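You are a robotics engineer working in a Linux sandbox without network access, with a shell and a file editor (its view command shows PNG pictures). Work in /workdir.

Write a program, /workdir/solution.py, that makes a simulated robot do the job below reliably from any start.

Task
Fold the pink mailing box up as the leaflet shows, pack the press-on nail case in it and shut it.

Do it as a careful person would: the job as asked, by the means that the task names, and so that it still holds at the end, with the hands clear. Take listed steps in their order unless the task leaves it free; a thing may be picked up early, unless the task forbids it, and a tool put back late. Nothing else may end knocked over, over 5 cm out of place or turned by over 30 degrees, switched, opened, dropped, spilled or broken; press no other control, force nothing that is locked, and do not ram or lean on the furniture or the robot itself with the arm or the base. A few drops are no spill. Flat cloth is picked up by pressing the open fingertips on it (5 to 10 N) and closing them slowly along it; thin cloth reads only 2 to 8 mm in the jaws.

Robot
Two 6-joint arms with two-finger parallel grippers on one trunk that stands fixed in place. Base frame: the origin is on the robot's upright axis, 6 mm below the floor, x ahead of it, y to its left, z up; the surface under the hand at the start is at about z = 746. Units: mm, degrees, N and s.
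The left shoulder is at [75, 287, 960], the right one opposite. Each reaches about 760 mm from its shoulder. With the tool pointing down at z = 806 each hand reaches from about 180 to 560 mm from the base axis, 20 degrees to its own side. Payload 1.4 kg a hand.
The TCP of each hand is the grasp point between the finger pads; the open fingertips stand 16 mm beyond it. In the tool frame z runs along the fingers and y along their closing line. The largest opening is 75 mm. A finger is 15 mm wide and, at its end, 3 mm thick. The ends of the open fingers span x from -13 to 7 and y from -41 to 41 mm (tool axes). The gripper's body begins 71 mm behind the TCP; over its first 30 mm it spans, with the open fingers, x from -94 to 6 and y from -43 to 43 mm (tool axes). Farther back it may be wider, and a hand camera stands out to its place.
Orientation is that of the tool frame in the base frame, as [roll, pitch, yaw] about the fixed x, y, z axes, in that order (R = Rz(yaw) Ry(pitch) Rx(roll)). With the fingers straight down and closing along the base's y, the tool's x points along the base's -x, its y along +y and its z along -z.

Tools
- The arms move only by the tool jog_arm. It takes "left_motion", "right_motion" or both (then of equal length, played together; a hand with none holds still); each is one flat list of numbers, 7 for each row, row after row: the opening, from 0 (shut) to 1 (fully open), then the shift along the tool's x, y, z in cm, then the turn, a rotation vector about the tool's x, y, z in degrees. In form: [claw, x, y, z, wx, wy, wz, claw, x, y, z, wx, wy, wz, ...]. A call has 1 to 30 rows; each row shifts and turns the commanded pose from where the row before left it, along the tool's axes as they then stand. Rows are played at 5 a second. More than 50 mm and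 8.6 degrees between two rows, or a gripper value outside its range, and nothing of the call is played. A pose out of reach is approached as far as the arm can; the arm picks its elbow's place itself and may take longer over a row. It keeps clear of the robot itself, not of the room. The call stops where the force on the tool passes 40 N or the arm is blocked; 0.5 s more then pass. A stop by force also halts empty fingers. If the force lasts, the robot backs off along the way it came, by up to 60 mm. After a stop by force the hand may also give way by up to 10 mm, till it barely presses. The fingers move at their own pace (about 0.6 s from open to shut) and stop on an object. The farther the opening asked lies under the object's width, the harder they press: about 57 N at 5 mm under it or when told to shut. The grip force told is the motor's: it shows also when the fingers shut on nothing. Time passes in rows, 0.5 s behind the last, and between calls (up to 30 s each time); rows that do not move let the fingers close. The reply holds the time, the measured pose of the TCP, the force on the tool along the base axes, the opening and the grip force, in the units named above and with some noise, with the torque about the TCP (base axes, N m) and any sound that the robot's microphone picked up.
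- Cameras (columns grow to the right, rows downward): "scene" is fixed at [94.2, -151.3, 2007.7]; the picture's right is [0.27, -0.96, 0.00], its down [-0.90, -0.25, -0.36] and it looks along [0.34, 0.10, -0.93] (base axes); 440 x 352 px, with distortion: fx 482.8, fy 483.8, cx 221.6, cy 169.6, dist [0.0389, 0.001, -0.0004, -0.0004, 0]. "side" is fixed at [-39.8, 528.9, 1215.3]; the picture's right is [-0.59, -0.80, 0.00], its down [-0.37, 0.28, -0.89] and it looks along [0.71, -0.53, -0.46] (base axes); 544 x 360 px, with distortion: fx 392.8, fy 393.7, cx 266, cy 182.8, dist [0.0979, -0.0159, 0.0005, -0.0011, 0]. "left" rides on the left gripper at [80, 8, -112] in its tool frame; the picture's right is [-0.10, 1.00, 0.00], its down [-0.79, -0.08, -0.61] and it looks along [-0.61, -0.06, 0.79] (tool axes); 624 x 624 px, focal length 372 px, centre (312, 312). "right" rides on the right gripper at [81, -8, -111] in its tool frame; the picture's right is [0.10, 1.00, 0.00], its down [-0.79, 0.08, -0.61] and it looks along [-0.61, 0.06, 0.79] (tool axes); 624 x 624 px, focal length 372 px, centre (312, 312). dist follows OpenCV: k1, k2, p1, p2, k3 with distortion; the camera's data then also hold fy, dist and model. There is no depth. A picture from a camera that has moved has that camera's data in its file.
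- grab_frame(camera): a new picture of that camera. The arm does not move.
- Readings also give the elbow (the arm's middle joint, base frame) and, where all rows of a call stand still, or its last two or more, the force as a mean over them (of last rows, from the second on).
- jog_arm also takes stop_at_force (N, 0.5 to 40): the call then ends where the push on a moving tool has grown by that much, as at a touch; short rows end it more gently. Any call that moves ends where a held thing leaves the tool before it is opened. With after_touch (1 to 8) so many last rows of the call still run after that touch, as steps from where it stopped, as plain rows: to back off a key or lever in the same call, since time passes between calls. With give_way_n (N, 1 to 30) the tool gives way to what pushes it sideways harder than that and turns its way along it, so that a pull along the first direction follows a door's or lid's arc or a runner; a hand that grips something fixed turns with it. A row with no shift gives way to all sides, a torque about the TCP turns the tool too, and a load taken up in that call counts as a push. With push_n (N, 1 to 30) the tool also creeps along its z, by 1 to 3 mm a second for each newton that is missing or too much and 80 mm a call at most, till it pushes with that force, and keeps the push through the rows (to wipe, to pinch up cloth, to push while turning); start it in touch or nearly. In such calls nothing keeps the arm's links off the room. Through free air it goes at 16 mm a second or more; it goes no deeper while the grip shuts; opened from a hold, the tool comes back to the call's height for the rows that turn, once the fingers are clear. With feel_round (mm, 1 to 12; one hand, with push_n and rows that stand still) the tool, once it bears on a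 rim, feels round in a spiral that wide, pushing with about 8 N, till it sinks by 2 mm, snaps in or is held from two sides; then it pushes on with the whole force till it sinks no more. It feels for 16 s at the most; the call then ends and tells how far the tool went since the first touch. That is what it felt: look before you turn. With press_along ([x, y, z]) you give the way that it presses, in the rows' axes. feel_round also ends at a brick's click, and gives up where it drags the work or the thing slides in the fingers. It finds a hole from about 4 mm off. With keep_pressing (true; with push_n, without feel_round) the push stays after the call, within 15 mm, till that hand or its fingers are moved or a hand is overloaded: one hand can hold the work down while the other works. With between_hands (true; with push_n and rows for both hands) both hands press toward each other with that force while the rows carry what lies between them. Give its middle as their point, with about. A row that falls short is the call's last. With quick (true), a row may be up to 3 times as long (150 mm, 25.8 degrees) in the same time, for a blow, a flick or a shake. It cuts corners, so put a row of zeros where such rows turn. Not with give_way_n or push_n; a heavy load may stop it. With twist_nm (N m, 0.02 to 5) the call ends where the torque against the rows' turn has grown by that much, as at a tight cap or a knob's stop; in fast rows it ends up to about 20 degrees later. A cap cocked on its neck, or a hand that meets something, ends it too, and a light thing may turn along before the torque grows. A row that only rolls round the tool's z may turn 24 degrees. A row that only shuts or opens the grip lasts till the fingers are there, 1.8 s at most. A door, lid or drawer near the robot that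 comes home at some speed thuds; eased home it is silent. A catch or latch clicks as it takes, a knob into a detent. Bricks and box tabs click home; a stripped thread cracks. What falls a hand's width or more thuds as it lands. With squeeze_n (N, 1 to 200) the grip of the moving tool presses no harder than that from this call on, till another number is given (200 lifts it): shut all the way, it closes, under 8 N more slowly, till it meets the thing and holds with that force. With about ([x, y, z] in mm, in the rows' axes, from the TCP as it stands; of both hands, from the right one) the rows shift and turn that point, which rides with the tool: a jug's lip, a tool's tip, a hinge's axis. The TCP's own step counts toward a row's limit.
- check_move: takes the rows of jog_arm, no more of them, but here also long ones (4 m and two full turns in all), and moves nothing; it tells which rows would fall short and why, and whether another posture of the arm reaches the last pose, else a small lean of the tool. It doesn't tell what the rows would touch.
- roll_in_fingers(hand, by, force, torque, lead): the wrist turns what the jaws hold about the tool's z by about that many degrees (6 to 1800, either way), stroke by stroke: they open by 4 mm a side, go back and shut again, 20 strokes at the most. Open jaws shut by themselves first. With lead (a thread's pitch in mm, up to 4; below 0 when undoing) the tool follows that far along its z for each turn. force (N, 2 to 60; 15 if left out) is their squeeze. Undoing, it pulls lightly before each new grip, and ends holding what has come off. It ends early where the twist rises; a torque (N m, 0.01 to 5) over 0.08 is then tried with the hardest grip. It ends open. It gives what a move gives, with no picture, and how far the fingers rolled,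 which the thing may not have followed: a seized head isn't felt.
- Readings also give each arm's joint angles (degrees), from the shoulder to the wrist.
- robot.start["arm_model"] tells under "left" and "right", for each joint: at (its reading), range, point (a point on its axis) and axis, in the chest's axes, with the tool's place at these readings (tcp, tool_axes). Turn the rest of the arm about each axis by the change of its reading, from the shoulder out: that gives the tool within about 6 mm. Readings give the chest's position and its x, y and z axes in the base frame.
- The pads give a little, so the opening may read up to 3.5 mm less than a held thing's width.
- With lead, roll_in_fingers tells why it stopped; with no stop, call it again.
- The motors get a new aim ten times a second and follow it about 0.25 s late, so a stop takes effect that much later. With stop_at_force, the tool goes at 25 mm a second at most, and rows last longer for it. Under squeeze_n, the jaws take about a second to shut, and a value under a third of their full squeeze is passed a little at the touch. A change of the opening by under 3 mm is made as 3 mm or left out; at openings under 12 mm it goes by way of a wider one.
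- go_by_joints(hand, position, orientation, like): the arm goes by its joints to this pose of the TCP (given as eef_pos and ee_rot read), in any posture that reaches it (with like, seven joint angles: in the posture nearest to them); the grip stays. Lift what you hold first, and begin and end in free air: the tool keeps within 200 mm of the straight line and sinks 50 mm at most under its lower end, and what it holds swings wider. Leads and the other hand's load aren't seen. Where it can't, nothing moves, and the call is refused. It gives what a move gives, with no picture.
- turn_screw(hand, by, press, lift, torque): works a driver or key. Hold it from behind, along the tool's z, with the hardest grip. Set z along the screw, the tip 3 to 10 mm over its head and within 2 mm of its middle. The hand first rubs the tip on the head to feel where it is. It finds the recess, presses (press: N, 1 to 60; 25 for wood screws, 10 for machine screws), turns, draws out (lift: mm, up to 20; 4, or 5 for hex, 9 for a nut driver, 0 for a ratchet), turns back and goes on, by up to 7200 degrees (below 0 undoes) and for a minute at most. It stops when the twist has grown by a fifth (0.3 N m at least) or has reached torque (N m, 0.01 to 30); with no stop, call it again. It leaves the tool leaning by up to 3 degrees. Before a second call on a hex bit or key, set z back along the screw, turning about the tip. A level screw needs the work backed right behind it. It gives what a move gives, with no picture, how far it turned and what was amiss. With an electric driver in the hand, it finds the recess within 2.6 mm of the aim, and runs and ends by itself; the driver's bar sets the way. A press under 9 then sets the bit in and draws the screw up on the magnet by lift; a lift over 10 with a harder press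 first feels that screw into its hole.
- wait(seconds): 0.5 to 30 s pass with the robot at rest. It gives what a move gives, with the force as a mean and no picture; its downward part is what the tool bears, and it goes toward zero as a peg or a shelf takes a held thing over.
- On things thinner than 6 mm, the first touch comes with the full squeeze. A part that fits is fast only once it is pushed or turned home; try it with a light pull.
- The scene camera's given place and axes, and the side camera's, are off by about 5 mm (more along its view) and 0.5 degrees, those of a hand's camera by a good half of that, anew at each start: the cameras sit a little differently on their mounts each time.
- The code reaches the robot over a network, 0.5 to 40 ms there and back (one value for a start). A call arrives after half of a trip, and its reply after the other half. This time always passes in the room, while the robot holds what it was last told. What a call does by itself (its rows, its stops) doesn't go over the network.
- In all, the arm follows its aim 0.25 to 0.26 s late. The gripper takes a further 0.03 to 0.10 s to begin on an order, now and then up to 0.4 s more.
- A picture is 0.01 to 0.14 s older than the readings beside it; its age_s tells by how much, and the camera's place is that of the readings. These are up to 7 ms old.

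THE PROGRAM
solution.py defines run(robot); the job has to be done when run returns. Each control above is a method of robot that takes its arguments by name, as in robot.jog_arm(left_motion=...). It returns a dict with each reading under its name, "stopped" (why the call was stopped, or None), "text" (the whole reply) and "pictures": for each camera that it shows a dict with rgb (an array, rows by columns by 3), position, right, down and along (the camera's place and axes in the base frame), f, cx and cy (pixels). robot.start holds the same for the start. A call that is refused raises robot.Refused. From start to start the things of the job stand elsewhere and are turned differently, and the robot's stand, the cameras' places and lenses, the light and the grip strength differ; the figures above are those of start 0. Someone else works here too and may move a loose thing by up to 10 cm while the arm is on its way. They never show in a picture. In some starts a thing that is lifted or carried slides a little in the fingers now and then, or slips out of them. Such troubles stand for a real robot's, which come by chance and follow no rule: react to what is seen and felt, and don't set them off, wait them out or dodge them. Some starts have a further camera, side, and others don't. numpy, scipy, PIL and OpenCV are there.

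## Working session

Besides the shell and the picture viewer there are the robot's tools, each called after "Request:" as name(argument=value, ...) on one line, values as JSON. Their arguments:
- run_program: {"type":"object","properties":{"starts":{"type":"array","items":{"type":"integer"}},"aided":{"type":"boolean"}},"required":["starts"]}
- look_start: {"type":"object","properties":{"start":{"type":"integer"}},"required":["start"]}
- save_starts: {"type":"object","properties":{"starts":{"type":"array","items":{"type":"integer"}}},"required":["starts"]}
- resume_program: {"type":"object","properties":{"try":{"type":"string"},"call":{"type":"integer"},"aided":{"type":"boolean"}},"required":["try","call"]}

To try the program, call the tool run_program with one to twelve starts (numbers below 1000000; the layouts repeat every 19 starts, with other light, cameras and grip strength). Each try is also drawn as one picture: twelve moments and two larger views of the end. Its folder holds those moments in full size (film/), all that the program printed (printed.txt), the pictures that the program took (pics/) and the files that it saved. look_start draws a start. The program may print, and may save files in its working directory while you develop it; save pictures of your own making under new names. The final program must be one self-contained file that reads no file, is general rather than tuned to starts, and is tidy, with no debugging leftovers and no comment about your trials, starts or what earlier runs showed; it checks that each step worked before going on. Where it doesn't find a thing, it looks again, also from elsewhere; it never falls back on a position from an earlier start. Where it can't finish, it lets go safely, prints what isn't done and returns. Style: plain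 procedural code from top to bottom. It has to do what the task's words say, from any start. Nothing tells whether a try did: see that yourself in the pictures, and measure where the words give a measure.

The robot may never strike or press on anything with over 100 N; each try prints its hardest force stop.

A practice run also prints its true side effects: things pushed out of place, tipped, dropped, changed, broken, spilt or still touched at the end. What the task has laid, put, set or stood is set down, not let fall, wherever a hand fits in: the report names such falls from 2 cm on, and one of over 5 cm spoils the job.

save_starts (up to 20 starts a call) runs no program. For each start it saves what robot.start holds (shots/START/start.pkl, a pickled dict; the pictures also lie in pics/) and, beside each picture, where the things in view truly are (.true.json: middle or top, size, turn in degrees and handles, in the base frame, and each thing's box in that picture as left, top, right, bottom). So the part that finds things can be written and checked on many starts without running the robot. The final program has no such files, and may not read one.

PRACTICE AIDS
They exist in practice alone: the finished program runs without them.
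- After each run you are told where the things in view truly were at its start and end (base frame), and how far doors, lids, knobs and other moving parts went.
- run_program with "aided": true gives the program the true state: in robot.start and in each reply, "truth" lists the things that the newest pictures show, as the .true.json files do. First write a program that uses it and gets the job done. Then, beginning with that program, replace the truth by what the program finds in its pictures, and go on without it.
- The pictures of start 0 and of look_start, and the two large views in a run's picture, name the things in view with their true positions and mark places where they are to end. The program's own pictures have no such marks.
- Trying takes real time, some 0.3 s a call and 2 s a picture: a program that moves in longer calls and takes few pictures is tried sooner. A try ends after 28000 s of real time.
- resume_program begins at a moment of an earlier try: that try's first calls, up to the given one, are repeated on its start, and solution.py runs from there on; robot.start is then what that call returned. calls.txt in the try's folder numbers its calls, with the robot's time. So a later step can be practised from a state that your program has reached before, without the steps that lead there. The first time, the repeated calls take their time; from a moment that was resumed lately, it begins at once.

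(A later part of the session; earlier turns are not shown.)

```bash
cd /workdir && cat src/e_shift.py src/f_fold.py
```

```text
# ---------------------------------------------------------------- finding and shifting the work

MIDDLE = vec(0, 56, 0)  # of the flat blank
OUTLINE = whole([(64, -163), (127, -115), (127, 110), (116, 220), (65, 275)])


def frame_of(pose):
    return vec(*pose[:2], box()[0][2]), rz(pose[2])


def seen_from_box(pose, p, R=DOWN):
    """A tool pose that is given in the frame of a thing at (x, y, yaw), in the box frame."""
    (o, B), (origin, axes) = box(), frame_of(pose)
    return B.T @ (origin + axes @ p - o), B.T @ axes @ R


def views(hand, targets, count):
    """Poses, as unlike each other as may be, from which a hand's camera looks down on the targets."""
    poses = [(target - R @ vec(0, 0, 88), R) for target in targets
             for R in (rz(yaw) @ ry(tilt) @ rx(fan) @ DOWN
                       for yaw in range(0, 360, 30) for tilt in (-20, 15) for fan in (-25, 0, 25))]
    poses = [(p, R, q) for p, R in poses for q, margin in [posture(hand, p, R)] if margin > 8 and room(hand, q) > 25]
    chosen = sorted(poses, key=lambda pose: norm((pose[2] - PARKED)[4:]) + 60 * pose[1][2, 0])[:1]
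    while poses and len(chosen) < count:
        chosen.append(max(poses, key=lambda pose: min(norm((pose[2] - q) * [1, 1, 1, 1, 1, .5]) for _, _, q in chosen)))
    return [pose[:2] for pose in chosen]


def pictures_of_table():
    """The scene camera's picture with the arms aside, then the hand cameras' from here and there."""
    for hand in HANDS:
        park(hand)
    yield picture('scene')
    for hand in (RIGHT, LEFT):
        for x, y in ((380, 250), (520, 250), (500, 60), (350, 60)):
            p, R = seen_from_box((x, y * SIDE[hand], 0), 200 * UP, stick(180, (x - 420) / 6))
            if room(hand, posture(hand, p, R)[0]) > 25:
                travel(hand, p, R, 75)
                yield picture(hand)
        park(hand)


def locate_box():
    """Find the box afresh: first from afar, then from near."""
    for cam in pictures_of_table():
        if find_box(cam):
            if S.edges is NO_EDGES:
                S.edges = find_edges(cam)
            hand = LEFT if box()[0][1] > 0 else RIGHT
            park(OTHER[hand])
            for p, R in views(hand, [ZERO, MIDDLE, 2 * MIDDLE], 2):
                travel(hand, p + (S.height - 120) * UP, R, 75)
                if look(hand):
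                    return True
    return False


def survey(hand):
    """Look the blank over from several sides, which shows the arm's errors."""
    park(OTHER[hand])
    seen = []
    for p, R in views(hand, block([0], (-60, 60, 160), [0]), 5):
        travel(hand, p, R, 75)
        seen.append(look(hand))
    return sum(seen) >= len(seen) - 1


def fitted(pose, support, extent):
    """The pose, shifted a little if need be to keep `support` on the table and `extent` off what stands behind."""
    shifts = block(range(-40, 41, 4), range(-80, 81, 4), [0])
    cost = ((shifts / [30, 70, 1]) ** 2).sum(1)
    for (normal, offset), points in zip(S.edges, (support, extent)):
        gap = (pose + shifts)[:, :2] @ normal + (np.array(points) @ rz(pose[2])[:2, :2].T @ normal).min() - offset
        cost += ((30 - gap).clip(0) / 15) ** 2
    return pose + shifts[cost.argmin()]


def rub_way(stations, points):
    """The hand and fingertip pose with which a thing is slid through most of these poses, and how many."""
    ways = [(hand, (p, R), tilt / 10, [(p, R)]) for hand in HANDS for p in points
            for yaw in range(0, 360, 15) for tilt in (10, 22, 35, 45) if tilt < 40 or p[2] > CARD for R in [stick(yaw, tilt)]]
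    scores = np.minimum.accumulate(rate(ways, *map(np.array, zip(*map(frame_of, stations)))), 1)
    best = ((scores > -2).sum(1) + scores.clip(-2).mean(1) / 20 + scores[:, 0] / 1000).argmax()
    return *ways[best][:2], (scores[best] > -2).sum()


def rub(hand, stations, p, R):
    """Slide a thing through these poses by the friction of the fingertips on it."""
    poses = [seen_from_box(station, p, R) for station in stations]
    path(hand, poses[0][0] + 2 * UP, poses[0][1], mm=12)
    path(hand, *poses[0], force=-7 * UP, rows=2, wait=1)
    for pose in poses[1:] + 3 * poses[-1:]:
        path(hand, *pose, force=-7 * UP, rows=1)
    path(hand, rows=2, wait=1)
    go(hand, poses[-1][0] + 70 * UP)


def bring_box(pose, support, extent=OUTLINE):
    """Slide the box to where the next step is best done."""
    goal = fitted(pose, support, extent)
    for _ in range(5):
        start = S.x[BOX][[0, 1, 3]]
        turn = wrap(goal[2] - start[2])
        if abs(turn) < 5 and norm((goal - start)[:2]) < 15:
            return
        a, b = (pose + rz(pose[2]) @ MIDDLE for pose in (start, vec(*goal[:2], start[2] + turn)))
        stations = np.linspace(a, b, int(max(abs(turn) / 4, norm((b - a)[:2]) / 12)) + 2)
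        stations = [start] + [fitted(pose - rz(pose[2]) @ MIDDLE, [(0, 0), (0, 170)], OUTLINE) for pose in stations[1:-1]] + [goal]
        hand, (p, R), count = rub_way(stations, [vec(0, 0, CARD + CASE[2])] if S.packed else block([0], (0, 170), [CARD]))
        need(count > 1, 'the box is out of reach')
        park(OTHER[hand])
        hover(hand, p + 55 * UP, R, 64)
        if norm((S.x[BOX][:2] - start[:2])) < 25:
            rub(hand, stations[:count], p, R)
            S.x[BOX][[0, 1, 3]] = stations[count - 1]
            loosen(8, 2 + abs(turn) / 15)
            need(look(hand), 'the box is not where it was')
            S.dev.state('  rubbed %s %d/%d to' % (hand[0], count, len(stations)), goal)  #dev
    raise Balked('the box does not slide')


# ---------------------------------------------------------------- folding

# Panels that are raised from the table: a point on the crease, heading of the free edge, width
FLAPS = {'sideL': ((-86.5, 0), 180, 43), 'sideR': ((86.5, 0), 0, 43), 'inner': ((0, -119), -90, 41),
         'wingL': ((-82, 190), 180, 34), 'wingR': ((82, 190), 0, 34), 'flap': ((0, 240), 90, 35)}
FANS = (0, 10, -10, 20, -20, 30, -30)
PIN = vec(0, 0, -22)  # the force that holds the card on the table


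def springback(angle):
    """Where a crease comes to rest after it was bent this far."""
    return max(0, .6 * angle - 9)


def fold_ways(name):
    p, out, _ = FLAPS[name]
    return [(hand, (fan, flip), abs(fan) / 6, [(vec(*p, CARD), lean(out, a, fan, flip)) for a in (-4, 20, 42)])
            for hand in HANDS for fan in FANS for flip in (1, -1)]


def fold(name, goal, most):
    """Bend a flap, by at most `most`, until it stands at `goal` by itself.

    One fingertip pins the card inside the crease; the other takes the flap's edge and rocks up with it.
    """
    hand, (fan, flip) = lone_way(fold_ways(name))
    p, out, span = FLAPS[name]
    crease, outward = vec(*p, CARD), vec(cos(out), sin(out), 0)
    upright = lean(out, 0, fan, flip)

    def tool(a):
        return lean(out, a, fan, flip)

    def toe(opening):
        return vec(-6 * np.sign(upright[2, 0]) * bool(fan), -np.sign(upright[:, 1] @ outward) * opening / 2, 16)

    def pin(inside, opening):
        path(hand, crease - inside * outward + 50 * UP, upright, opening, point=toe(opening), wait=2)
        path(hand, crease - inside * outward + 2 * UP, point=toe(opening), mm=12, wait=2)
        go(hand, crease - inside * outward - UP, force=PIN, point=toe(opening), rows=3)
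        return at(hand, toe(width(hand)))

    def rock(a, expected, opening, squeeze=None, wait=0):
        p = vec(*pinned[:2], at(hand, toe(width(hand)))[2])
        go(hand, p, tool(a), opening, PIN, toe(expected), deg=3, wait=wait, squeeze=squeeze)
        S.dev.add('%.0f/%.0f' % (S.dev.angles()[name], width(hand)))  #dev
        return width(hand)

    def outer_load():
        lever = read_pose(hand)[1] @ toe(width(hand)) / 1000
        torque = S.reply[hand + '_torque'] - np.cross(lever, S.reply[hand + '_wrist_force'])
        return torque @ box()[1] @ np.cross(outward, UP) * 1000 / width(hand)

    hover(hand, crease + 55 * UP, upright, 75)
    margin = 2
    for _ in range(8):
        angle = S.angle[name]
        S.dev.flush('  %s %s fan%d est %.0f true %.0f' % (name, hand[0], fan, angle, S.dev.angles()[name]))  #dev
        if angle >= goal:
            break
        S.guesses = [{name: guess} for guess in np.linspace(angle, springback(105 if angle < 35 else most), 3)]
        if angle < 35:  # pinch the flap from crease to edge and rock it up
            gap, a = span * cos(angle) + 1, 0
            pinned = pin(margin, gap + 8)
            S.dev.add(str((at(hand, toe(width(hand))) - crease) @ np.c_[outward, UP]))  #dev
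            while angle < 8 and a > -8 and outer_load() < 4:
                a -= 1 if a else 2
                rock(a, width(hand), None)
            S.dev.add('L%.0f' % outer_load())  #dev
            gripped = rock(a, rock(a, gap, 0, 7, 3), 0, 14, 3)
            margin = np.clip(margin + .6 * (gap - 1 - gripped), -1, 5)
            if rock(15, gripped - 1, 0) > gap - 11:
                rock(42, width(hand) - 2, 0)
            go(hand, at(hand, toe(width(hand))), None, span + 13, -3 * UP, toe(span + 13), rows=3, wait=2)
        else:  # pin farther in and close the fingers, which lays the flap over
            inside = min(span + 10 if most > 165 else 36, 69 - span * cos(angle))
            pinned = pin(inside, 75)
            gap = inside + span * cos(angle)
            for a in (-1, 8, 16, 24, 35):
                gap = rock(a, gap - 4, inside * cos(a) - 3, 8, 3 if a < 0 else 1)
            radius = min(span - 6, inside * sin(35) + 2)
            for bend in [b for b in (135, 150, 163) if b < most - 5] + [most]:
                reach = vec(inside + radius * cos(bend) + 1.5 * sin(bend), radius * sin(bend) - 1.5 * cos(bend) - 1.5)
                rock(min(35, atan2(reach[1], reach[0])), norm(reach), norm(reach) - 2, 11, 2)
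            go(hand, at(hand, toe(width(hand))), tool(30), 75, -4 * UP, toe(75), rows=6, wait=1)
        path(hand, at(hand) + 35 * UP)
        go(hand, crease + 55 * UP, upright, 75)
        loosen(5, 2)
        need(look(hand), 'the box is not where it was')
    return S.angle[name] >= goal


def stick_ways(hand, points, yaws):
    return [(hand, stick(yaw, tilt), .3 * i + abs(tilt - 21) / 5, [(vec(*p), stick(yaw, tilt)) for p in points])
            for i, yaw in enumerate(yaws) for tilt in (21, 30)]


def hold(hand, p, R, opening):
    """Press the fingertips on the card and keep them there."""
    hover(hand, p + 55 * UP, R, opening)
    path(hand, p + UP, mm=12, wait=1)
    go(hand, p - UP, force=PIN, rows=3)
    go(hand, at(hand), force=PIN, rows=1)


def hold_ways(end):
    return stick_ways(LEFT if end > 0 else RIGHT, [(0, end * 95, CARD)], [end * yaw for yaw in (90, 120, 150, 180)])


def ear(side, end):
    return ('bear' if end > 0 else 'fear') + ('R' if side > 0 else 'L')


def ear_ways(side, end):
    points = [(side * 125, end * 110, 25), (side * 92, end * 70, 30), (side * 84, end * 38, 22)]
    return stick_ways(LEFT if end > 0 else RIGHT, points, [end * yaw for yaw in (90, 80, 100, 110)])


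def fold_ear(side, end):
    """Sweep an ear round its crease with one finger, then pinch it flat against its side."""
    name = ear(side, end)
    hand, R = best_way(ear_ways(side, end))

    def behind(a, gap=8):
        along = np.interp(a, (50, 100), (110, 102))
        return on_panel(name, (side * 108, end * along, -gap), **{name: a}) * [1, 1, 0] + 23 * UP

    def toe(opening):
        return vec(0, -side * np.sign(R[0, 1]) * opening / 2, 16)

    start = max(0, S.angle[name] - 10)
    hover(hand, behind(start, 28) + 50 * UP, R, 0)
    S.guesses = [{name: guess} for guess in (0, 25, 50, 70, 90)]
    path(hand, behind(start, 28), mm=15)
    for a in np.linspace(start, 140, 18):
        opening = np.interp(a, (start + 10, max(70, start + 15)), (0, 66))
        path(hand, behind(a), None, opening, 1.5 * (behind(a, 7) - behind(a)), toe(opening), mm=8)
    for opening in (58, 50, 42):
        path(hand, behind(a), None, opening, point=toe(opening), rows=1)
    for opening in (34, 26, 18, 10):
        path(hand, vec(side * (88 - opening / 2), end * 36, 22), None, opening, rows=1)
    go(hand, opening=4, wait=3, squeeze=25)
    S.dev.add('max %.0f side %.0f w %.0f' % (S.dev.angles()[name], S.dev.angles()['side' + name[-1]], width(hand)))  #dev
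    for opening in (16, 28, 40, 52):
        path(hand, vec(side * 88, end * 38, 22), None, opening, rows=1)
    path(hand, vec(side * 88, end * 42, 85), mm=12)
    go(hand, vec(side * 30, end * 55, 95))
    loosen(1.5, .7)
    need(look(hand), 'the box is not where it was')
    S.dev.flush('  %s est %.0f true %.0f' % (name, S.angle[name], S.dev.angles()[name]))  #dev


def fold_ears(end):
    """Fold in the two back ears (end 1) or front ears (end -1), while a hand holds the other end down."""
    holder, R = lone_way(hold_ways(-end))
    hold(holder, vec(0, -end * 95, CARD), R, 75)
    for side in (-1, 1):
        if S.angle[ear(side, end)] < 83:
            fold_ear(side, end)
    park(OTHER[holder])
    park(holder)
    return min(S.angle[ear(side, end)] for side in (-1, 1)) >= 83


DOUBLED = dict(front=90, top=90, inner=90, sideL=89, sideR=89, fearL=90, fearR=90)
SPRUNG = dict(front=50, top=25, inner=65, sideL=66, sideR=66, fearL=90, fearR=90)


def fold_front():
    """Raise the front wall, turn it in over the ears and press its tabs home."""
    x, outer_toe, anvil = -48, vec(6, 0, 16), vec(-16, 0, 5)

    def brace(opening):
        return outer_toe - [0, opening / 2, 0]

    def toe(opening):
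        return outer_toe + [0, opening / 2, 0]

    def tool(a):
        return lean(-90, a, 25)

    # The left hand pins the floor with one finger; its other finger waits outside the right side.
    park(RIGHT)
    hover(LEFT, vec(39, 20, 70), lean(0, 2, -30, -1), 75, brace(75))
    path(LEFT, vec(39, 20, 5), point=brace(75), mm=12, wait=1)
    go(LEFT, vec(39, 20, 2), point=brace(75), force=.9 * PIN, rows=3)

    # The right hand goes under the raised inner wall and lifts the front wall by it.
    hover(RIGHT, vec(x, -180, 40), tool(-45), 0)
    S.guesses = [{name: S.angle[name] for name in DOUBLED}, SPRUNG, {**SPRUNG, 'top': 0, 'inner': 40}, DOUBLED]
    path(RIGHT, vec(x, -175, 4), point=toe(0))
    path(RIGHT, vec(x, -140, 4), point=toe(0), mm=8)
    for f in np.linspace(0, 102, 22)[1:]:
        r, a, opening = (np.interp(f, (0, 30, 60, 100), v) for v in ((71, 63, 60, 62), (-45, -42, -32, -20), (0, 0, 20, 52)))
        path(RIGHT, vec(x, -69 - r * cos(f), 1.5 + r * sin(f)), tool(a), opening, point=toe(opening), rows=1)
    play(RIGHT)
    S.dev.s2('arc')  #dev

    # With the right side set upright, its ear stops the wall, and the inner wall is pressed over.
    go(LEFT, at(LEFT, brace(75)), None, 49, .9 * PIN, brace(52), rows=3, wait=3, squeeze=10)
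    for y, z, force in ((-54, 65, (0, 2, -2)), (-44, 65, (0, 3, -2)), (-38, 58, (0, 3, -5))):
        path(RIGHT, vec(x, y, z), force=vec(*force), point=toe(52), rows=2)
    play(RIGHT)
    for force in np.linspace(10, 14, 12):
        z = at(RIGHT, toe(52))[2]
        S.dev.s2('over %.0f' % z)  #dev
        if z < 34:
            break
        go(RIGHT, vec(x, -38, z), force=vec(0, 1, -force), point=toe(52), rows=2, wait=15)
    need(z < 34, 'the inner wall does not go over the ears')
    path(RIGHT, vec(x, -44, 22), tool(-14), 44, -9 * UP, toe(44), rows=4, wait=2)
    go(RIGHT, vec(x, -48, 13), tool(-8), 30, vec(0, -1, -5), toe(30), rows=4, wait=2, squeeze=15)
    go(RIGHT, vec(x, -63, 10), tool(-4), 0, rows=3, wait=6, squeeze=40)
    S.dev.s2('pinch')  #dev
    go(LEFT, at(LEFT), opening=70, rows=3, wait=2, squeeze=30)
    go(LEFT, at(LEFT) + [10, 35, 70])
    go(RIGHT, at(RIGHT), tool(0), 0, -2 * UP, rows=2, wait=5, squeeze=60)
    S.dev.s2('pinch')  #dev
    need(5 < width(RIGHT) < 20, 'the front wall is not doubled')
    S.angle.update(DOUBLED, top=57, inner=121)
    S.guesses = [{}]
    loosen(4, 1.5)
    S.dev.mark('pinched')  #dev

    # While the right hand keeps the wall doubled, the left bears on its top with the fingers' slanting edge.
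    hover(LEFT, vec(66, -60, 85), stick(-120, -30), 0, anvil)
    S.guesses, S.clicked = [DOUBLED, SPRUNG], False
    go(LEFT, vec(66, -63.5, 50), point=anvil, mm=10)
    for i, force in enumerate((8, 16, 20, 23, 26, 28, 28, 28)):
        go(LEFT, vec(66, -63.5, at(LEFT, anvil)[2]), force=-force * UP, point=anvil, rows=3, wait=6)
        S.dev.s2('press %s' % at(LEFT, anvil).round(), LEFT)  #dev
        if i == 1:
            go(RIGHT, opening=13, wait=4, squeeze=10)
        if S.clicked:
            break
    go(RIGHT, opening=30, wait=4, squeeze=30)
    go(LEFT, vec(66, -65, at(LEFT, anvil)[2]), force=-max(force, 22) * UP, point=anvil, rows=3, wait=8)
    go(LEFT, at(LEFT, anvil), point=anvil, rows=5)
    go(LEFT, vec(60, -10, 120), point=anvil)
    go(RIGHT, at(RIGHT) + 65 * UP, opening=40, mm=15)
    park(LEFT)
    loosen(4, 1.5)
    hover(RIGHT, vec(20, -50, 100), tool(0), 75)
    return S.clicked and S.angle['front'] > 82
```

```bash
cd /workdir && cat src/g_case.py src/z_run.py dev.py solution.py build.sh v.py v2.py
```

```text
# ---------------------------------------------------------------- the case

GRIP = vec(0, 0, 8)  # where the fingertips go, in the case's frame


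def note_case(case):
    """Keep the case's pose, and leave it out of the looks at the box."""
    p = seen_from_box(case, ZERO)[0]
    S.case, S.packed = case, abs(p[0]) < 45 and abs(p[1]) < 45 and S.angle['front'] > 80
    origin, axes = frame_of(case)
    S.cargo = [origin + block((-.5, .5), (-.5, .5), (0, 1)) * (CASE + 4) @ axes.T]


def locate_case():
    for cam in pictures_of_table():
        case = find_case(cam, *WORKSPACE)
        if case is not None:
            return note_case(case)
    raise Balked('the case is nowhere to be seen')


def hover_over_case(hand, p, R, opening):
    """Go to a pose in the case's frame, till a look from there shows the case where it is expected."""
    park(OTHER[hand])
    for move in (travel, go, go, go):
        move(hand, *seen_from_box(S.case, p, R), opening)
        case = find_case(picture(hand), S.case[:2], 190)
        need(case is not None, 'the case is not where it was')
        case[2] = S.case[2] + wrap(case[2] - S.case[2], 180)
        shift = case - S.case
        note_case(case)
        print('  case', hand[0], '%.2f' % S.dev.score, shift, S.dev.case_error())  #dev
        if norm(shift) < 8:
            return
        need(posture(hand, *seen_from_box(case, p, R))[1] > 0, 'the case has moved out of reach')
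    raise Balked('the case does not keep still')


def grip_ways():
    return [(hand, R, abs(fan) / 8 + abs(a) / 2, [(GRIP, R), (GRIP + 55 * UP, R)]) for hand in HANDS
            for fan in range(-40, 41, 10) for a in (0, 6, -6) for flip in (1, -1) for R in [lean(90, a, fan, flip)]]


def shift_case(keep_clear, reach):
    """Slide the case away from these points, and if asked into reach.  False if it lies well as it is."""
    spots = frame_of(S.case)[0] + block(range(-200, 201, 10), range(-200, 201, 10), [0])
    offsets = np.abs((keep_clear - spots[:, None]) @ rz(S.case[2]))[..., :2] - CASE[:2] / 2
    lack = (25 - offsets.max(-1).min(-1)).clip(0)
    for normal, offset in S.edges:
        lack += (min(offset + 80, S.case[:2] @ normal) - spots[:, :2] @ normal).clip(0)
    if reach:
        lack += (5 - rate(grip_ways(), spots, rz(S.case[2])).max(0)).clip(0)
    if lack[len(spots) // 2] < 4:
        return False
    spot = spots[(10 * cv2.blur(lack.reshape(41, 41), (3, 3)).ravel() + norm(spots[:, :2] - S.case[:2])).argmin()]

    def stations():
        return np.linspace(S.case, [*spot[:2], S.case[2]], int(norm(spot[:2] - S.case[:2]) / 12) + 2)

    hand, (p, R), count = rub_way(stations(), block((-28, 0, 28), [0], CASE[2:]))
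    print('  shift case', S.case, spot, hand, count, p)  #dev
    need(count > 1, 'the case is out of reach')
    hover_over_case(hand, p + 20 * UP, R, 14)
    rub(hand, stations()[:count], p, R)
    locate_case()
    return True


def clear_the_table():
    """Get the case out of the way of the blank and of the hands that fold it."""
    locate_case()
    start = S.x[BOX][[0, 1, 3]]
    start[2] = HOME[2] + wrap(start[2] - HOME[2])
    blank = np.c_[SAMPLES[::8, 1:3], np.zeros(len(SAMPLES[::8]))] - MIDDLE
    middles = np.linspace(start + rz(start[2]) @ MIDDLE, HOME + rz(HOME[2]) @ MIDDLE, 12)
    swept = [frame_of(pose)[0] + blank @ rz(pose[2]).T for pose in middles]
    hands = frame_of(HOME)[0] + block((-110, -60, -10), (-180, -230), [0]) @ rz(HOME[2]).T
    return not all(shift_case(np.concatenate(swept + [hands]), False) for _ in range(2))


def pack_case():
    """Take the case across its width and set it down in the middle of the box."""
    locate_case()
    if S.packed:
        return True
    card = place(frames(S.angle, *box()), SAMPLES[::5, 0].astype(int), np.c_[SAMPLES[::5, 1:3], np.zeros(len(SAMPLES[::5]))])
    need(not all(shift_case(card, True) for _ in range(3)), 'the case cannot be brought into reach')
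    ways, (o, B) = grip_ways(), box()
    inside = np.array([rate(ways, o, B @ rz(turn)) for turn in (0, 180)])
    best = np.minimum(rate(ways, *frame_of(S.case)), inside.max(0) + 3).argmax()
    hand, R = ways[best][:2]
    grip = GRIP + R @ [0, 0, 6] * [1, 1, 0]
    hover_over_case(hand, grip + 32 * UP, R, 75)
    p, turn = seen_from_box(S.case, grip)[0], rz(180 * inside[:, best].argmax())
    path(hand, *seen_from_box(S.case, grip + 24 * UP, R))
    path(hand, p, mm=10, wait=1)
    go(hand, opening=0, wait=5, squeeze=20)
    need(abs(width(hand) - CASE[1]) < 6, 'the case is not in the fingers')
    S.cargo, S.carrier, goal = [], hand, turn @ grip + CARD * UP
    path(hand, p + 58 * UP, mm=20)
    path(hand, goal + 55 * UP, turn @ R, mm=25)
    path(hand, goal, mm=10)
    go(hand, goal, force=-3 * UP, rows=2, wait=1)
    need(at(hand)[2] < goal[2] + 10, 'the case does not go down into the box')
    S.carrier = None
    path(hand, opening=72, rows=2, wait=3)
    go(hand, goal + 70 * UP, mm=20)
    loosen(3, 1)
    locate_case()
    return S.packed


# ---------------------------------------------------------------- the job

def set_up(robot):
    S.robot, S.reply = robot, robot.start
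    S.x = np.r_[ARM_MEAN, ARM_MEAN, HOME[:2], 740, HOME[2]]
    S.cov = np.diag(np.r_[ARM_SPREAD, ARM_SPREAD, 0, 0, 8, 0] ** 2)
    S.angle, S.guesses = dict.fromkeys(NAMES[1:], 0.), [{}]
    S.shifts, S.opening = {hand: [] for hand in HANDS}, dict.fromkeys(HANDS, 75)
    S.aim, S.q, S.heading, S.force, S.queue = {}, {}, {}, {}, []
    S.edges, S.height, S.cargo, S.carrier, S.packed, S.clicked = NO_EDGES, 120, [], None, False, False
    for hand in HANDS:
        reset_aim(hand)


def let_go():
    """Ease off, open the fingers and take both hands away."""
    S.queue = []
    for hand in sorted(HANDS, key=lambda hand: norm(S.force[hand])) * 2:
        try:
            if S.carrier == hand and width(hand) > 20:
                go(hand, at(hand) * [1, 1, 0] + GRIP, mm=10)
            S.carrier = None if S.carrier == hand else S.carrier
            if at(hand)[2] < 70:
                go(hand, at(hand), opening=min(75, width(hand) + 25), rows=4, wait=2, squeeze=30)
            park(hand)
        except Balked as trouble:
            print('While letting go:', trouble)


def attempt(title, place, step, *args):
    """Do a step with the box at its place.  If it fails, let go, find the box again and do it anew."""
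    for count in range(4):
        try:
            if count and step is not locate_box:
                need(locate_box(), 'the box is nowhere to be seen')
            if place:
                bring_box(*place)
            need(step(*args), 'it does not look done')
            return
        except Balked as trouble:
            print(f'Trouble with {title}: {trouble}')
            S.dev.state('  trouble')  #dev
            S.dev.troubles += 1  #dev
            if S.dev.troubles > S.dev.patience: raise SystemError('stop')  #dev
            let_go()
    raise Balked(title)


def steps():
    """Title, place (pose, points that bear load, points that need room), function and its arguments."""
    tray = HOME, [(-86, 0), (-30, -95)]
    inner = HOME, [(-15, -125)]
    lid = HOME + [0, -50, 0], [(-40, -40)], [(130, 220), (70, 360)]
    return [('finding the blank', None, locate_box),
            ('the left hand\'s survey', None, survey, LEFT),
            ('the right hand\'s survey', None, survey, RIGHT),
            ('making room', None, clear_the_table),
            ('the left side', tray, fold, 'sideL', 64, 150),
            ('the right side', tray, fold, 'sideR', 64, 150),
            ('the back ears', tray, fold_ears, 1),
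            ('the front ears', tray, fold_ears, -1),
            ('the inner wall\'s crease', inner, fold, 'inner', 28, 110),
            ('the front wall', tray, fold_front),
            ('the left wing', lid, fold, 'wingL', 88, 178),
            ('the right wing', lid, fold, 'wingR', 88, 178),
            ('the lid\'s flap', lid, fold, 'flap', 88, 178),
            ('packing the case', lid, pack_case)]
import os,sys,pickle,numpy as np,cv2
os.system('sh /workdir/build.sh') if 0 else None
import main
from main import *
np.set_printoptions(precision=1,suppress=True,linewidth=200)
TRUE={'front':'front wall','top':'wall top','inner':'inner wall','back':'back wall','lid':'lid','flap':'lid flap'}
for n,w in (('L','left'),('R','right')): TRUE.update({'side'+n:w+' side','fear'+n:w+' front ear','bear'+n:w+' back ear','wing'+n:w+' lid wing'})
class Spy:
    def __init__(s,robot): s.r=robot; s.n=0; s.T={}; s.log=[]; s.Refused=robot.Refused; s.start=robot.start; s.note(robot.start)
    def note(s,r):
        for t in r.get('truth',[]): s.T[t['name'].replace('pink mailing box ','')]=t
    def __getattr__(s,k):
        def call(**kw):
            s.n+=1; r=getattr(s.r,k)(**kw); s.note(r)
            if k!='grab_frame': s.log.append({'n':s.n,**{k:v for k,v in r.items() if k!='pictures'}})
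            for key in r:
                if 'sound' in key or 'hear' in key or 'micro' in key: print('  SOUND',s.n,key,r[key])
            return r
        return call
class Dev:
    s=''; verbose=0; keep=1; troubles=0; patience=3
    def s2(d,t,h=RIGHT): s2('  '+t,h)
    def s4(d,t): s4('  '+str(t))
    def case_error(d):
        c=S.robot.T.get('press-on nail case')
        return np.r_[S.case[:2]-c['centre'][:2],wrap(S.case[2]-c['yaw'],180)] if c else ''
    def angles(d): return {n:S.robot.T[t]['now'] if t in S.robot.T else 0 for n,t in TRUE.items()}
    def truebox(d):
        T=S.robot.T
        if not T: return np.zeros(4)
        p=vec(*T['back wall']['pivot'])-T['front wall']['pivot']; return np.r_[vec(*T['pink mailing box']['centre'])-1.5*UP,atan2(p[1],p[0])-90]
    def add(d,t): d.s+=' '+t
    def flush(d,t): print(t,d.s); d.s=''
    def state(d,*tag):
        print(*tag,'#%d'%S.robot.n,d.truebox().round(),'est',(S.x[BOX]-d.truebox()).round(),' '.join('%s=%.0f(%.0f)'%(n,a,S.angle[n]) for n,a in d.angles().items() if max(abs(a),abs(S.angle[n]))>2.5))
    def looked(d,hand,cam,hidden,f):
        im=cam['rgb'][...,::-1].copy(); n=S.robot.n
        if d.keep: pickle.dump(dict(hand=hand,cam={k:v for k,v in cam.items() if k!='rgb'},true=d.angles(),S=snapshot(),reply={k:v for k,v in S.reply.items() if k!='pictures'}),open('look%03d.pkl'%n,'wb'))
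        if f:
            o,B=box()
            for u in expected_edges(cam,frames({**S.angle,**f.angles},o+f.x[:3],rotation(f.x[3:6])@B),hidden)[2]: cv2.circle(im,tuple(((u-.5)*4).round().astype(int)),4,(0,255,0),-1,cv2.LINE_AA,2)
        cv2.imwrite('look%03d.jpg'%n,im[::-1,::-1] if hand in HANDS else im)
        if not f: print('  look',n,'none')
        elif d.verbose or f.share<.62 or f.count<45: print('  look',n,hand[0],'%.2f %d'%(f.share,f.count),f.x[:6])
def snapshot(): return {k:v for k,v in S.__dict__.items() if k not in('robot','reply','dev')}
def mark(name,loud=0): pickle.dump((S.robot.n,S.robot.T,snapshot()),open(name+'.pkl','wb')); (S.dev.state('MARK',name) if loud else print('  MARK',name,S.robot.n))
def save(): pickle.dump(S.robot.log,open('log.pkl','wb')); open('dev.txt','w').write('\n'.join(LOG)+'\n')
Dev.mark=staticmethod(mark)
def begin(robot,state=None):
    S.dev=Dev(); spy=Spy(robot)
    if not state: return set_up(spy)
    S.robot=spy; S.reply=robot.start
    S.edges,S.carrier,S.packed,S.clicked,S.guesses=NO_EDGES,None,False,False,[{}]
    S.robot.n,T,d=pickle.load(open('/workdir/runs/'+state+'.pkl','rb')); S.__dict__.update(d); S.robot.T={**T,**S.robot.T}
def todo(a=0,b=99,patience=3):
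    import traceback
    S.dev.patience=patience
    try:
        for i,st in enumerate(main.steps()):
            if a<=i<b: attempt(*st); mark('s%d'%i); S.dev.state('  done',st[0])
    except Exception as e:
        if not isinstance(e,SystemError): loud(traceback.format_exc()[-700:])
    save()
import builtins
LOG=[]
def loud(*a): builtins.print(*a); LOG.append(' '.join(map(str,a)))
def quiet(*a):
    t=' '.join(map(str,a)); LOG.append(t)
    if not t.startswith('  '): builtins.print(t[:200])
main.print=quiet
def s2(tag,hand=RIGHT):
    A=S.dev.angles(); print(tag,'w%.0f'%width(hand),'F',S.force[hand].dot(box()[1]).round(),'| %.0f %.0f %.0f | s %.0f %.0f e %.0f %.0f'%tuple(A[n] for n in ('front','top','inner','sideL','sideR','fearL','fearR')),S.dev.truebox()[[0,1,3]].round())
def s4(tag):
    A=S.dev.angles(); print(tag,'| b %.0f l %.0f f %.0f w %.0f %.0f e %.0f %.0f s %.0f %.0f t %.0f'%tuple(A[n] for n in ('back','lid','flap','wingL','wingR','bearL','bearR','sideL','sideR','top')),S.dev.truebox().round())
print=quiet
import sys; sys.path.insert(0,'/workdir')
from dev import *
def run(robot):
    begin(robot); todo()
cat /workdir/src/[a-z]_*.py > /workdir/main.py
import sys,glob,cv2,numpy as np
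run,n=sys.argv[1],int(sys.argv[2]); skip=int(sys.argv[3]) if len(sys.argv)>3 else 0
f=sorted(glob.glob('runs/%s/pics/*.png'%run)); f=f[len(f)-n-skip:len(f)-skip]; ims=[]
for x in f:
    im=cv2.imread(x)
    if 'left' in x or 'right' in x: im=im[::-1,::-1][124:]
    ims.append(cv2.resize(im,(im.shape[1]*400//im.shape[0],400)))
print([x.split('/')[-1] for x in f])
c=2 if n in(2,4) else 3
ims=[cv2.resize(i,(500,400)) for i in ims]; ims+=[ims[0]*0]*(-len(ims)%c)
cv2.imwrite('tmp/a.png',np.vstack([np.hstack(ims[i:i+c]) for i in range(0,len(ims),c)]))
import sys,glob,cv2,numpy as np
run=sys.argv[1]; ims=[]
for a in sys.argv[2:]:
    if a.isdigit(): im=cv2.imread('runs/%s/look%03d.jpg'%(run,int(a)))[124:]
    else:
        x=sorted(glob.glob('runs/%s/pics/*.png'%run))[int(a)]; im=cv2.imread(x)
        if 'left' in x or 'right' in x: im=im[::-1,::-1][124:]
    ims.append(cv2.resize(im,(im.shape[1]*420//im.shape[0],420)))
cv2.imwrite('tmp/a.png',np.hstack(ims))
```

```bash
cd /workdir && sh build.sh && python -c "import dev; print('ok')"
```

```text
ok
```

Request:
run_program(starts=[9,0], aided=true)

```text
start 9: the program ran to its end; ended at 256 s after 127 calls; force stops 0; side effects: none; picture: runs/054_start9/film.png
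truly, at the start (base frame, mm): pink mailing box middle [426.0, -8.0, 732.0], turned 30.0 degrees; press-on nail case middle [610.0, -260.0, 741.0], turned 13.0 degrees; pink mailing box inside top [425.0, -6.0, 733.0], turned 30.0 degrees; pink mailing box lid middle [337.0, 145.0, 732.0], turned to 0.0 degrees (shut 90.0, open 0.0); pink mailing box back wall middle [380.0, 71.0, 732.0], turned to -0.0 degrees (shut 90.0, open 0.0); pink mailing box left lid wing middle [251.0, 98.0, 732.0], turned to 0.0 degrees (shut 90.0, open 0.0); pink mailing box left back ear middle [287.0, 16.0, 732.0], turned to 0.0 degrees (shut 90.0, open 0.0); pink mailing box lid flap middle [297.0, 215.0, 732.0], turned to 0.0 degrees (shut 90.0, open 0.0); pink mailing box left side middle [332.0, -62.0, 732.0], turned to 0.0 degrees (shut 90.0, open 0.0); pink mailing box right lid wing middle [421.0, 196.0, 732.0], turned to 0.0 degrees (shut 90.0, open 0.0); pink mailing box right back ear middle [474.0, 124.0, 732.0], turned to 0.0 degrees (shut 90.0, open 0.0); pink mailing box right side middle [519.0, 47.0, 732.0], turned to 0.0 degrees (shut 90.0, open 0.0); pink mailing box front wall middle [471.0, -86.0, 732.0], turned to -0.0 degrees (shut 90.0, open 0.0); pink mailing box left front ear middle [379.0, -142.0, 732.0], turned to -0.0 degrees (shut 90.0, open 0.0); pink mailing box wall top middle [484.0, -108.0, 732.0], turned to -0.0 degrees (shut 90.0, open 0.0); pink mailing box right front ear middle [566.0, -34.0, 732.0], turned to -0.0 degrees (shut 90.0, open 0.0)
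truly, at the end (base frame, mm): pink mailing box middle [435.0, 45.0, 732.0], turned 24.0 degrees; press-on nail case middle [610.0, -260.0, 741.0], turned 13.0 degrees; pink mailing box inside top [435.0, 46.0, 733.0], turned 24.0 degrees; pink mailing box lid middle [364.0, 206.0, 732.0], turned to 0.0 degrees (shut 90.0, open 0.0); pink mailing box lid flap middle [331.0, 280.0, 732.0], turned to 0.0 degrees (shut 90.0, open 0.0); pink mailing box back wall middle [398.0, 128.0, 732.0], turned to -0.0 degrees (shut 90.0, open 0.0); pink mailing box right lid wing middle [452.0, 248.0, 732.0], turned to 0.0 degrees (shut 90.0, open 0.0); pink mailing box left lid wing middle [273.0, 168.0, 732.0], turned to 0.0 degrees (shut 90.0, open 0.0); pink mailing box right back ear middle [497.0, 171.0, 732.0], turned to 0.0 degrees (shut 90.0, open 0.0); pink mailing box left back ear middle [300.0, 83.0, 732.0], turned to 0.0 degrees (shut 90.0, open 0.0); pink mailing box right side middle [534.0, 89.0, 732.0], turned to 0.0 degrees (shut 90.0, open 0.0); pink mailing box left side middle [337.0, 1.0, 732.0], turned to 0.0 degrees (shut 90.0, open 0.0); pink mailing box front wall middle [472.0, -38.0, 732.0], turned to 0.0 degrees (shut 90.0, open 0.0); pink mailing box right front ear middle [572.0, 4.0, 732.0], turned to 0.0 degrees (shut 90.0, open 0.0); pink mailing box left front ear middle [375.0, -84.0, 732.0], turned to 0.0 degrees (shut 90.0, open 0.0); pink mailing box wall top middle [482.0, -61.0, 732.0], turned to 0.0 degrees (shut 90.0, open 0.0)
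truly, parts that move: pink mailing box lid turns from 90 (shut) to 0 (open) degrees: 0 at the start, 0 to 0 on the way, 0 at the end; pink mailing box back wall turns from 90 (shut) to 0 (open) degrees: -0 at the start, -0 to -0 on the way, -0 at the end; pink mailing box left lid wing turns from 90 (shut) to 0 (open) degrees: 0 at the start, 0 to 0 on the way, 0 at the end; pink mailing box left back ear turns from 90 (shut) to 0 (open) degrees: 0 at the start, 0 to 0 on the way, 0 at the end; pink mailing box lid flap turns from 90 (shut) to 0 (open) degrees: 0 at the start, 0 to 0 on the way, 0 at the end; pink mailing box left side turns from 90 (shut) to 0 (open) degrees: 0 at the start, 0 to 0 on the way, 0 at the end; pink mailing box right lid wing turns from 90 (shut) to 0 (open) degrees: 0 at the start, 0 to 0 on the way, 0 at the end; pink mailing box right back ear turns from 90 (shut) to 0 (open) degrees: 0 at the start, 0 to 0 on the way, 0 at the end
Trouble with the left side: the box does not slide
Trouble with the left side: the box does not slide
Trouble with the left side: the box does not slide
Trouble with the left side: the box does not slide

start 0: the program ran to its end; ended at 152 s after 63 calls; force stops 0; side effects: none; picture: runs/054_start0/film.png
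truly, at the start (base frame, mm): pink mailing box middle [484.0, 27.0, 748.0], turned 38.0 degrees; press-on nail case middle [670.0, -242.0, 757.0], turned -140.0 degrees; pink mailing box inside top [482.0, 29.0, 749.0], turned 38.0 degrees; pink mailing box left lid wing middle [296.0, 107.0, 748.0], turned to 0.0 degrees (shut 90.0, open 0.0); pink mailing box left front ear middle [456.0, -113.0, 748.0], turned to -0.0 degrees (shut 90.0, open 0.0); pink mailing box left side middle [399.0, -40.0, 748.0], turned to 0.0 degrees (shut 90.0, open 0.0); pink mailing box left back ear middle [343.0, 31.0, 748.0], turned to 0.0 degrees (shut 90.0, open 0.0); pink mailing box lid middle [374.0, 165.0, 748.0], turned to 0.0 degrees (shut 90.0, open 0.0); pink mailing box lid flap middle [324.0, 229.0, 748.0], turned to 0.0 degrees (shut 90.0, open 0.0); pink mailing box back wall middle [427.0, 98.0, 748.0], turned to -0.0 degrees (shut 90.0, open 0.0); pink mailing box front wall middle [540.0, -44.0, 748.0], turned to -0.0 degrees (shut 90.0, open 0.0); pink mailing box wall top middle [555.0, -63.0, 748.0], turned to -0.0 degrees (shut 90.0, open 0.0); pink mailing box inner wall middle [570.0, -83.0, 748.0], turned to 0.0 degrees (shut 90.0, open 0.0); pink mailing box right lid wing middle [449.0, 228.0, 748.0], turned to 0.0 degrees (shut 90.0, open 0.0); pink mailing box right back ear middle [512.0, 165.0, 748.0], turned to 0.0 degrees (shut 90.0, open 0.0); pink mailing box right side middle [568.0, 94.0, 748.0], turned to 0.0 degrees (shut 90.0, open 0.0)
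truly, at the end (base frame, mm): pink mailing box middle [478.0, 48.0, 748.0], turned 36.0 degrees; press-on nail case middle [670.0, -242.0, 757.0], turned -140.0 degrees; pink mailing box inside top [477.0, 50.0, 750.0], turned 36.0 degrees; pink mailing box lid middle [375.0, 192.0, 748.0], turned to 0.0 degrees (shut 90.0, open 0.0); pink mailing box lid flap middle [328.0, 258.0, 748.0], turned to 0.0 degrees (shut 90.0, open 0.0); pink mailing box right lid wing middle [454.0, 251.0, 748.0], turned to 0.0 degrees (shut 90.0, open 0.0); pink mailing box back wall middle [425.0, 122.0, 748.0], turned to -0.0 degrees (shut 90.0, open 0.0); pink mailing box left lid wing middle [294.0, 137.0, 748.0], turned to 0.0 degrees (shut 90.0, open 0.0); pink mailing box right back ear middle [513.0, 185.0, 748.0], turned to 0.0 degrees (shut 90.0, open 0.0); pink mailing box left back ear middle [338.0, 59.0, 748.0], turned to 0.0 degrees (shut 90.0, open 0.0); pink mailing box right side middle [566.0, 111.0, 748.0], turned to 0.0 degrees (shut 90.0, open 0.0); pink mailing box left side middle [390.0, -14.0, 748.0], turned to 0.0 degrees (shut 90.0, open 0.0); pink mailing box front wall middle [530.0, -25.0, 748.0], turned to 0.0 degrees (shut 90.0, open 0.0); pink mailing box right front ear middle [620.0, 36.0, 748.0], turned to 0.0 degrees (shut 90.0, open 0.0); pink mailing box left front ear middle [444.0, -90.0, 748.0], turned to 0.0 degrees (shut 90.0, open 0.0); pink mailing box wall top middle [545.0, -46.0, 748.0], turned to 0.0 degrees (shut 90.0, open 0.0)
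truly, parts that move: pink mailing box left lid wing turns from 90 (shut) to 0 (open) degrees: 0 at the start, 0 to 0 on the way, 0 at the end; pink mailing box left front ear turns from 90 (shut) to 0 (open) degrees: -0 at the start, -0 to -0 on the way, 0 at the end; pink mailing box left side turns from 90 (shut) to 0 (open) degrees: 0 at the start, 0 to 0 on the way, 0 at the end; pink mailing box left back ear turns from 90 (shut) to 0 (open) degrees: 0 at the start, 0 to 0 on the way, 0 at the end; pink mailing box lid turns from 90 (shut) to 0 (open) degrees: 0 at the start, 0 to 0 on the way, 0 at the end; pink mailing box lid flap turns from 90 (shut) to 0 (open) degrees: 0 at the start, 0 to 0 on the way, 0 at the end; pink mailing box back wall turns from 90 (shut) to 0 (open) degrees: -0 at the start, -0 to -0 on the way, -0 at the end; pink mailing box front wall turns from 90 (shut) to 0 (open) degrees: -0 at the start, -0 to -0 on the way, 0 at the end
Trouble with the left side: the box is not where it was
Trouble with the left side: the box is not where it was
Trouble with the left side: the box is not where it was
Trouble with the left side: the box is not where it was
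```

```bash
cd /workdir && cat runs/054_start9/dev.txt | cut -c1-200 | head -70; echo; cat runs/054_start0/dev.txt | cut -c1-200
```

```text
  MARK s0 7
  done finding the blank #7 [426.  -8. 730.  30.] est [ 4. -7.  4. -1.] 
  MARK s1 21
  done the left hand's survey #21 [426.  -8. 730.  30.] est [ 3. -3.  1. -0.] 
  MARK s2 32
  done the right hand's survey #32 [426.  -8. 730.  30.] est [ 4. -2.  1.  0.] 
  MARK s3 35
  done making room #35 [426.  -8. 730.  30.] est [ 4. -2.  1.  0.] 
  rubbed l 7/7 to [410.  50.  15.] #39 [432.  28. 730.  26.] est [6. 1. 1. 0.] 
  rubbed l 4/4 to [410.  50.  15.] #43 [434.  37. 730.  25.] est [6. 1. 0. 0.] 
  rubbed l 4/4 to [410.  50.  15.] #47 [434.  40. 730.  25.] est [6. 2. 0. 0.] 
  rubbed l 4/4 to [410.  50.  15.] #51 [434.  42. 730.  25.] est [5. 3. 0. 1.] 
  rubbed l 4/4 to [410.  50.  15.] #55 [435.  42. 730.  24.] est [ 5.  4. -0.  1.] 
Trouble with the left side: the box does not slide
  trouble #55 [435.  42. 730.  24.] est [ 5.  4. -0.  1.] 
  rubbed l 4/4 to [410.  50.  15.] #63 [435.  44. 730.  24.] est [ 4.  3. -0.  1.] 
  rubbed l 4/4 to [410.  50.  15.] #67 [435.  44. 730.  24.] est [ 5.  4. -0.  1.] 
  rubbed l 4/4 to [410.  50.  15.] #71 [435.  44. 730.  24.] est [ 5.  5. -1.  1.] 
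  rubbed l 4/4 to [410.  50.  15.] #75 [435.  44. 730.  24.] est [ 5.  6. -1.  1.] 
  rubbed l 4/4 to [410.  50.  15.] #79 [435.  44. 730.  24.] est [ 5.  7. -1.  1.] 
Trouble with the left side: the box does not slide
  trouble #79 [435.  44. 730.  24.] est [ 5.  7. -1.  1.] 
  rubbed l 4/4 to [410.  50.  15.] #87 [435.  45. 730.  24.] est [ 4.  6. -1.  1.] 
  rubbed l 4/4 to [410.  50.  15.] #91 [435.  45. 730.  24.] est [ 4.  6. -1.  1.] 
  rubbed l 4/4 to [410.  50.  15.] #95 [435.  45. 730.  24.] est [ 4.  7. -1.  1.] 
  rubbed l 4/4 to [410.  50.  15.] #99 [435.  45. 730.  24.] est [ 4.  7. -1.  1.] 
  rubbed l 4/4 to [410.  50.  15.] #103 [435.  45. 730.  24.] est [ 4.  7. -1.  1.] 
Trouble with the left side: the box does not slide
  trouble #103 [435.  45. 730.  24.] est [ 4.  7. -1.  1.] 
  rubbed l 4/4 to [410.  50.  15.] #111 [435.  45. 730.  24.] est [ 5.  8. -1.  1.] 
  rubbed l 4/4 to [410.  50.  15.] #115 [435.  45. 730.  24.] est [ 4.  8. -1.  1.] 
  rubbed l 4/4 to [410.  50.  15.] #119 [435.  45. 730.  24.] est [ 5.  9. -1.  1.] 
  rubbed l 4/4 to [410.  50.  15.] #123 [435.  45. 730.  24.] est [ 5.  9. -1.  1.] 
  rubbed l 4/4 to [410.  50.  15.] #127 [435.  45. 730.  24.] est [ 4.  9. -1.  1.] 
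Trouble with the left side: the box does not slide
  trouble #127 [435.  45. 730.  24.] est [ 4.  9. -1.  1.] 

  MARK s0 7
  done finding the blank #7 [484.  27. 746.  38.] est [-3. 10. -5.  1.] 
  MARK s1 19
  done the left hand's survey #19 [484.  27. 746.  38.] est [-5. 10. -1.  1.] 
  MARK s2 32
  done the right hand's survey #32 [484.  27. 746.  38.] est [-4.  6. -1.  1.] 
  MARK s3 35
  done making room #35 [484.  27. 746.  38.] est [-4.  6. -1.  1.] 
  look 39 l 0.13 28 [ -4.1 -18.5   0.6  -0.    0.    0. ]
Trouble with the left side: the box is not where it was
  trouble #39 [478.  41. 746.  36.] est [-68.   9.  -1. -21.] 
  look 47 l 0.14 30 [ -4.8 -13.2   0.5  -0.    0.   -0.1]
Trouble with the left side: the box is not where it was
  trouble #47 [478.  46. 746.  36.] est [-68.   4.  -1. -21.] 
  look 55 l 0.13 29 [ -4.8 -12.3   0.5  -0.    0.   -0.5]
Trouble with the left side: the box is not where it was
  trouble #55 [478.  47. 746.  36.] est [-68.   3.  -1. -21.] 
  look 63 l 0.14 29 [ -5.7 -10.4   0.5  -0.    0.   -0.7]
Trouble with the left side: the box is not where it was
  trouble #63 [478.  48. 746.  35.] est [-68.   2.  -1. -20.] 
```

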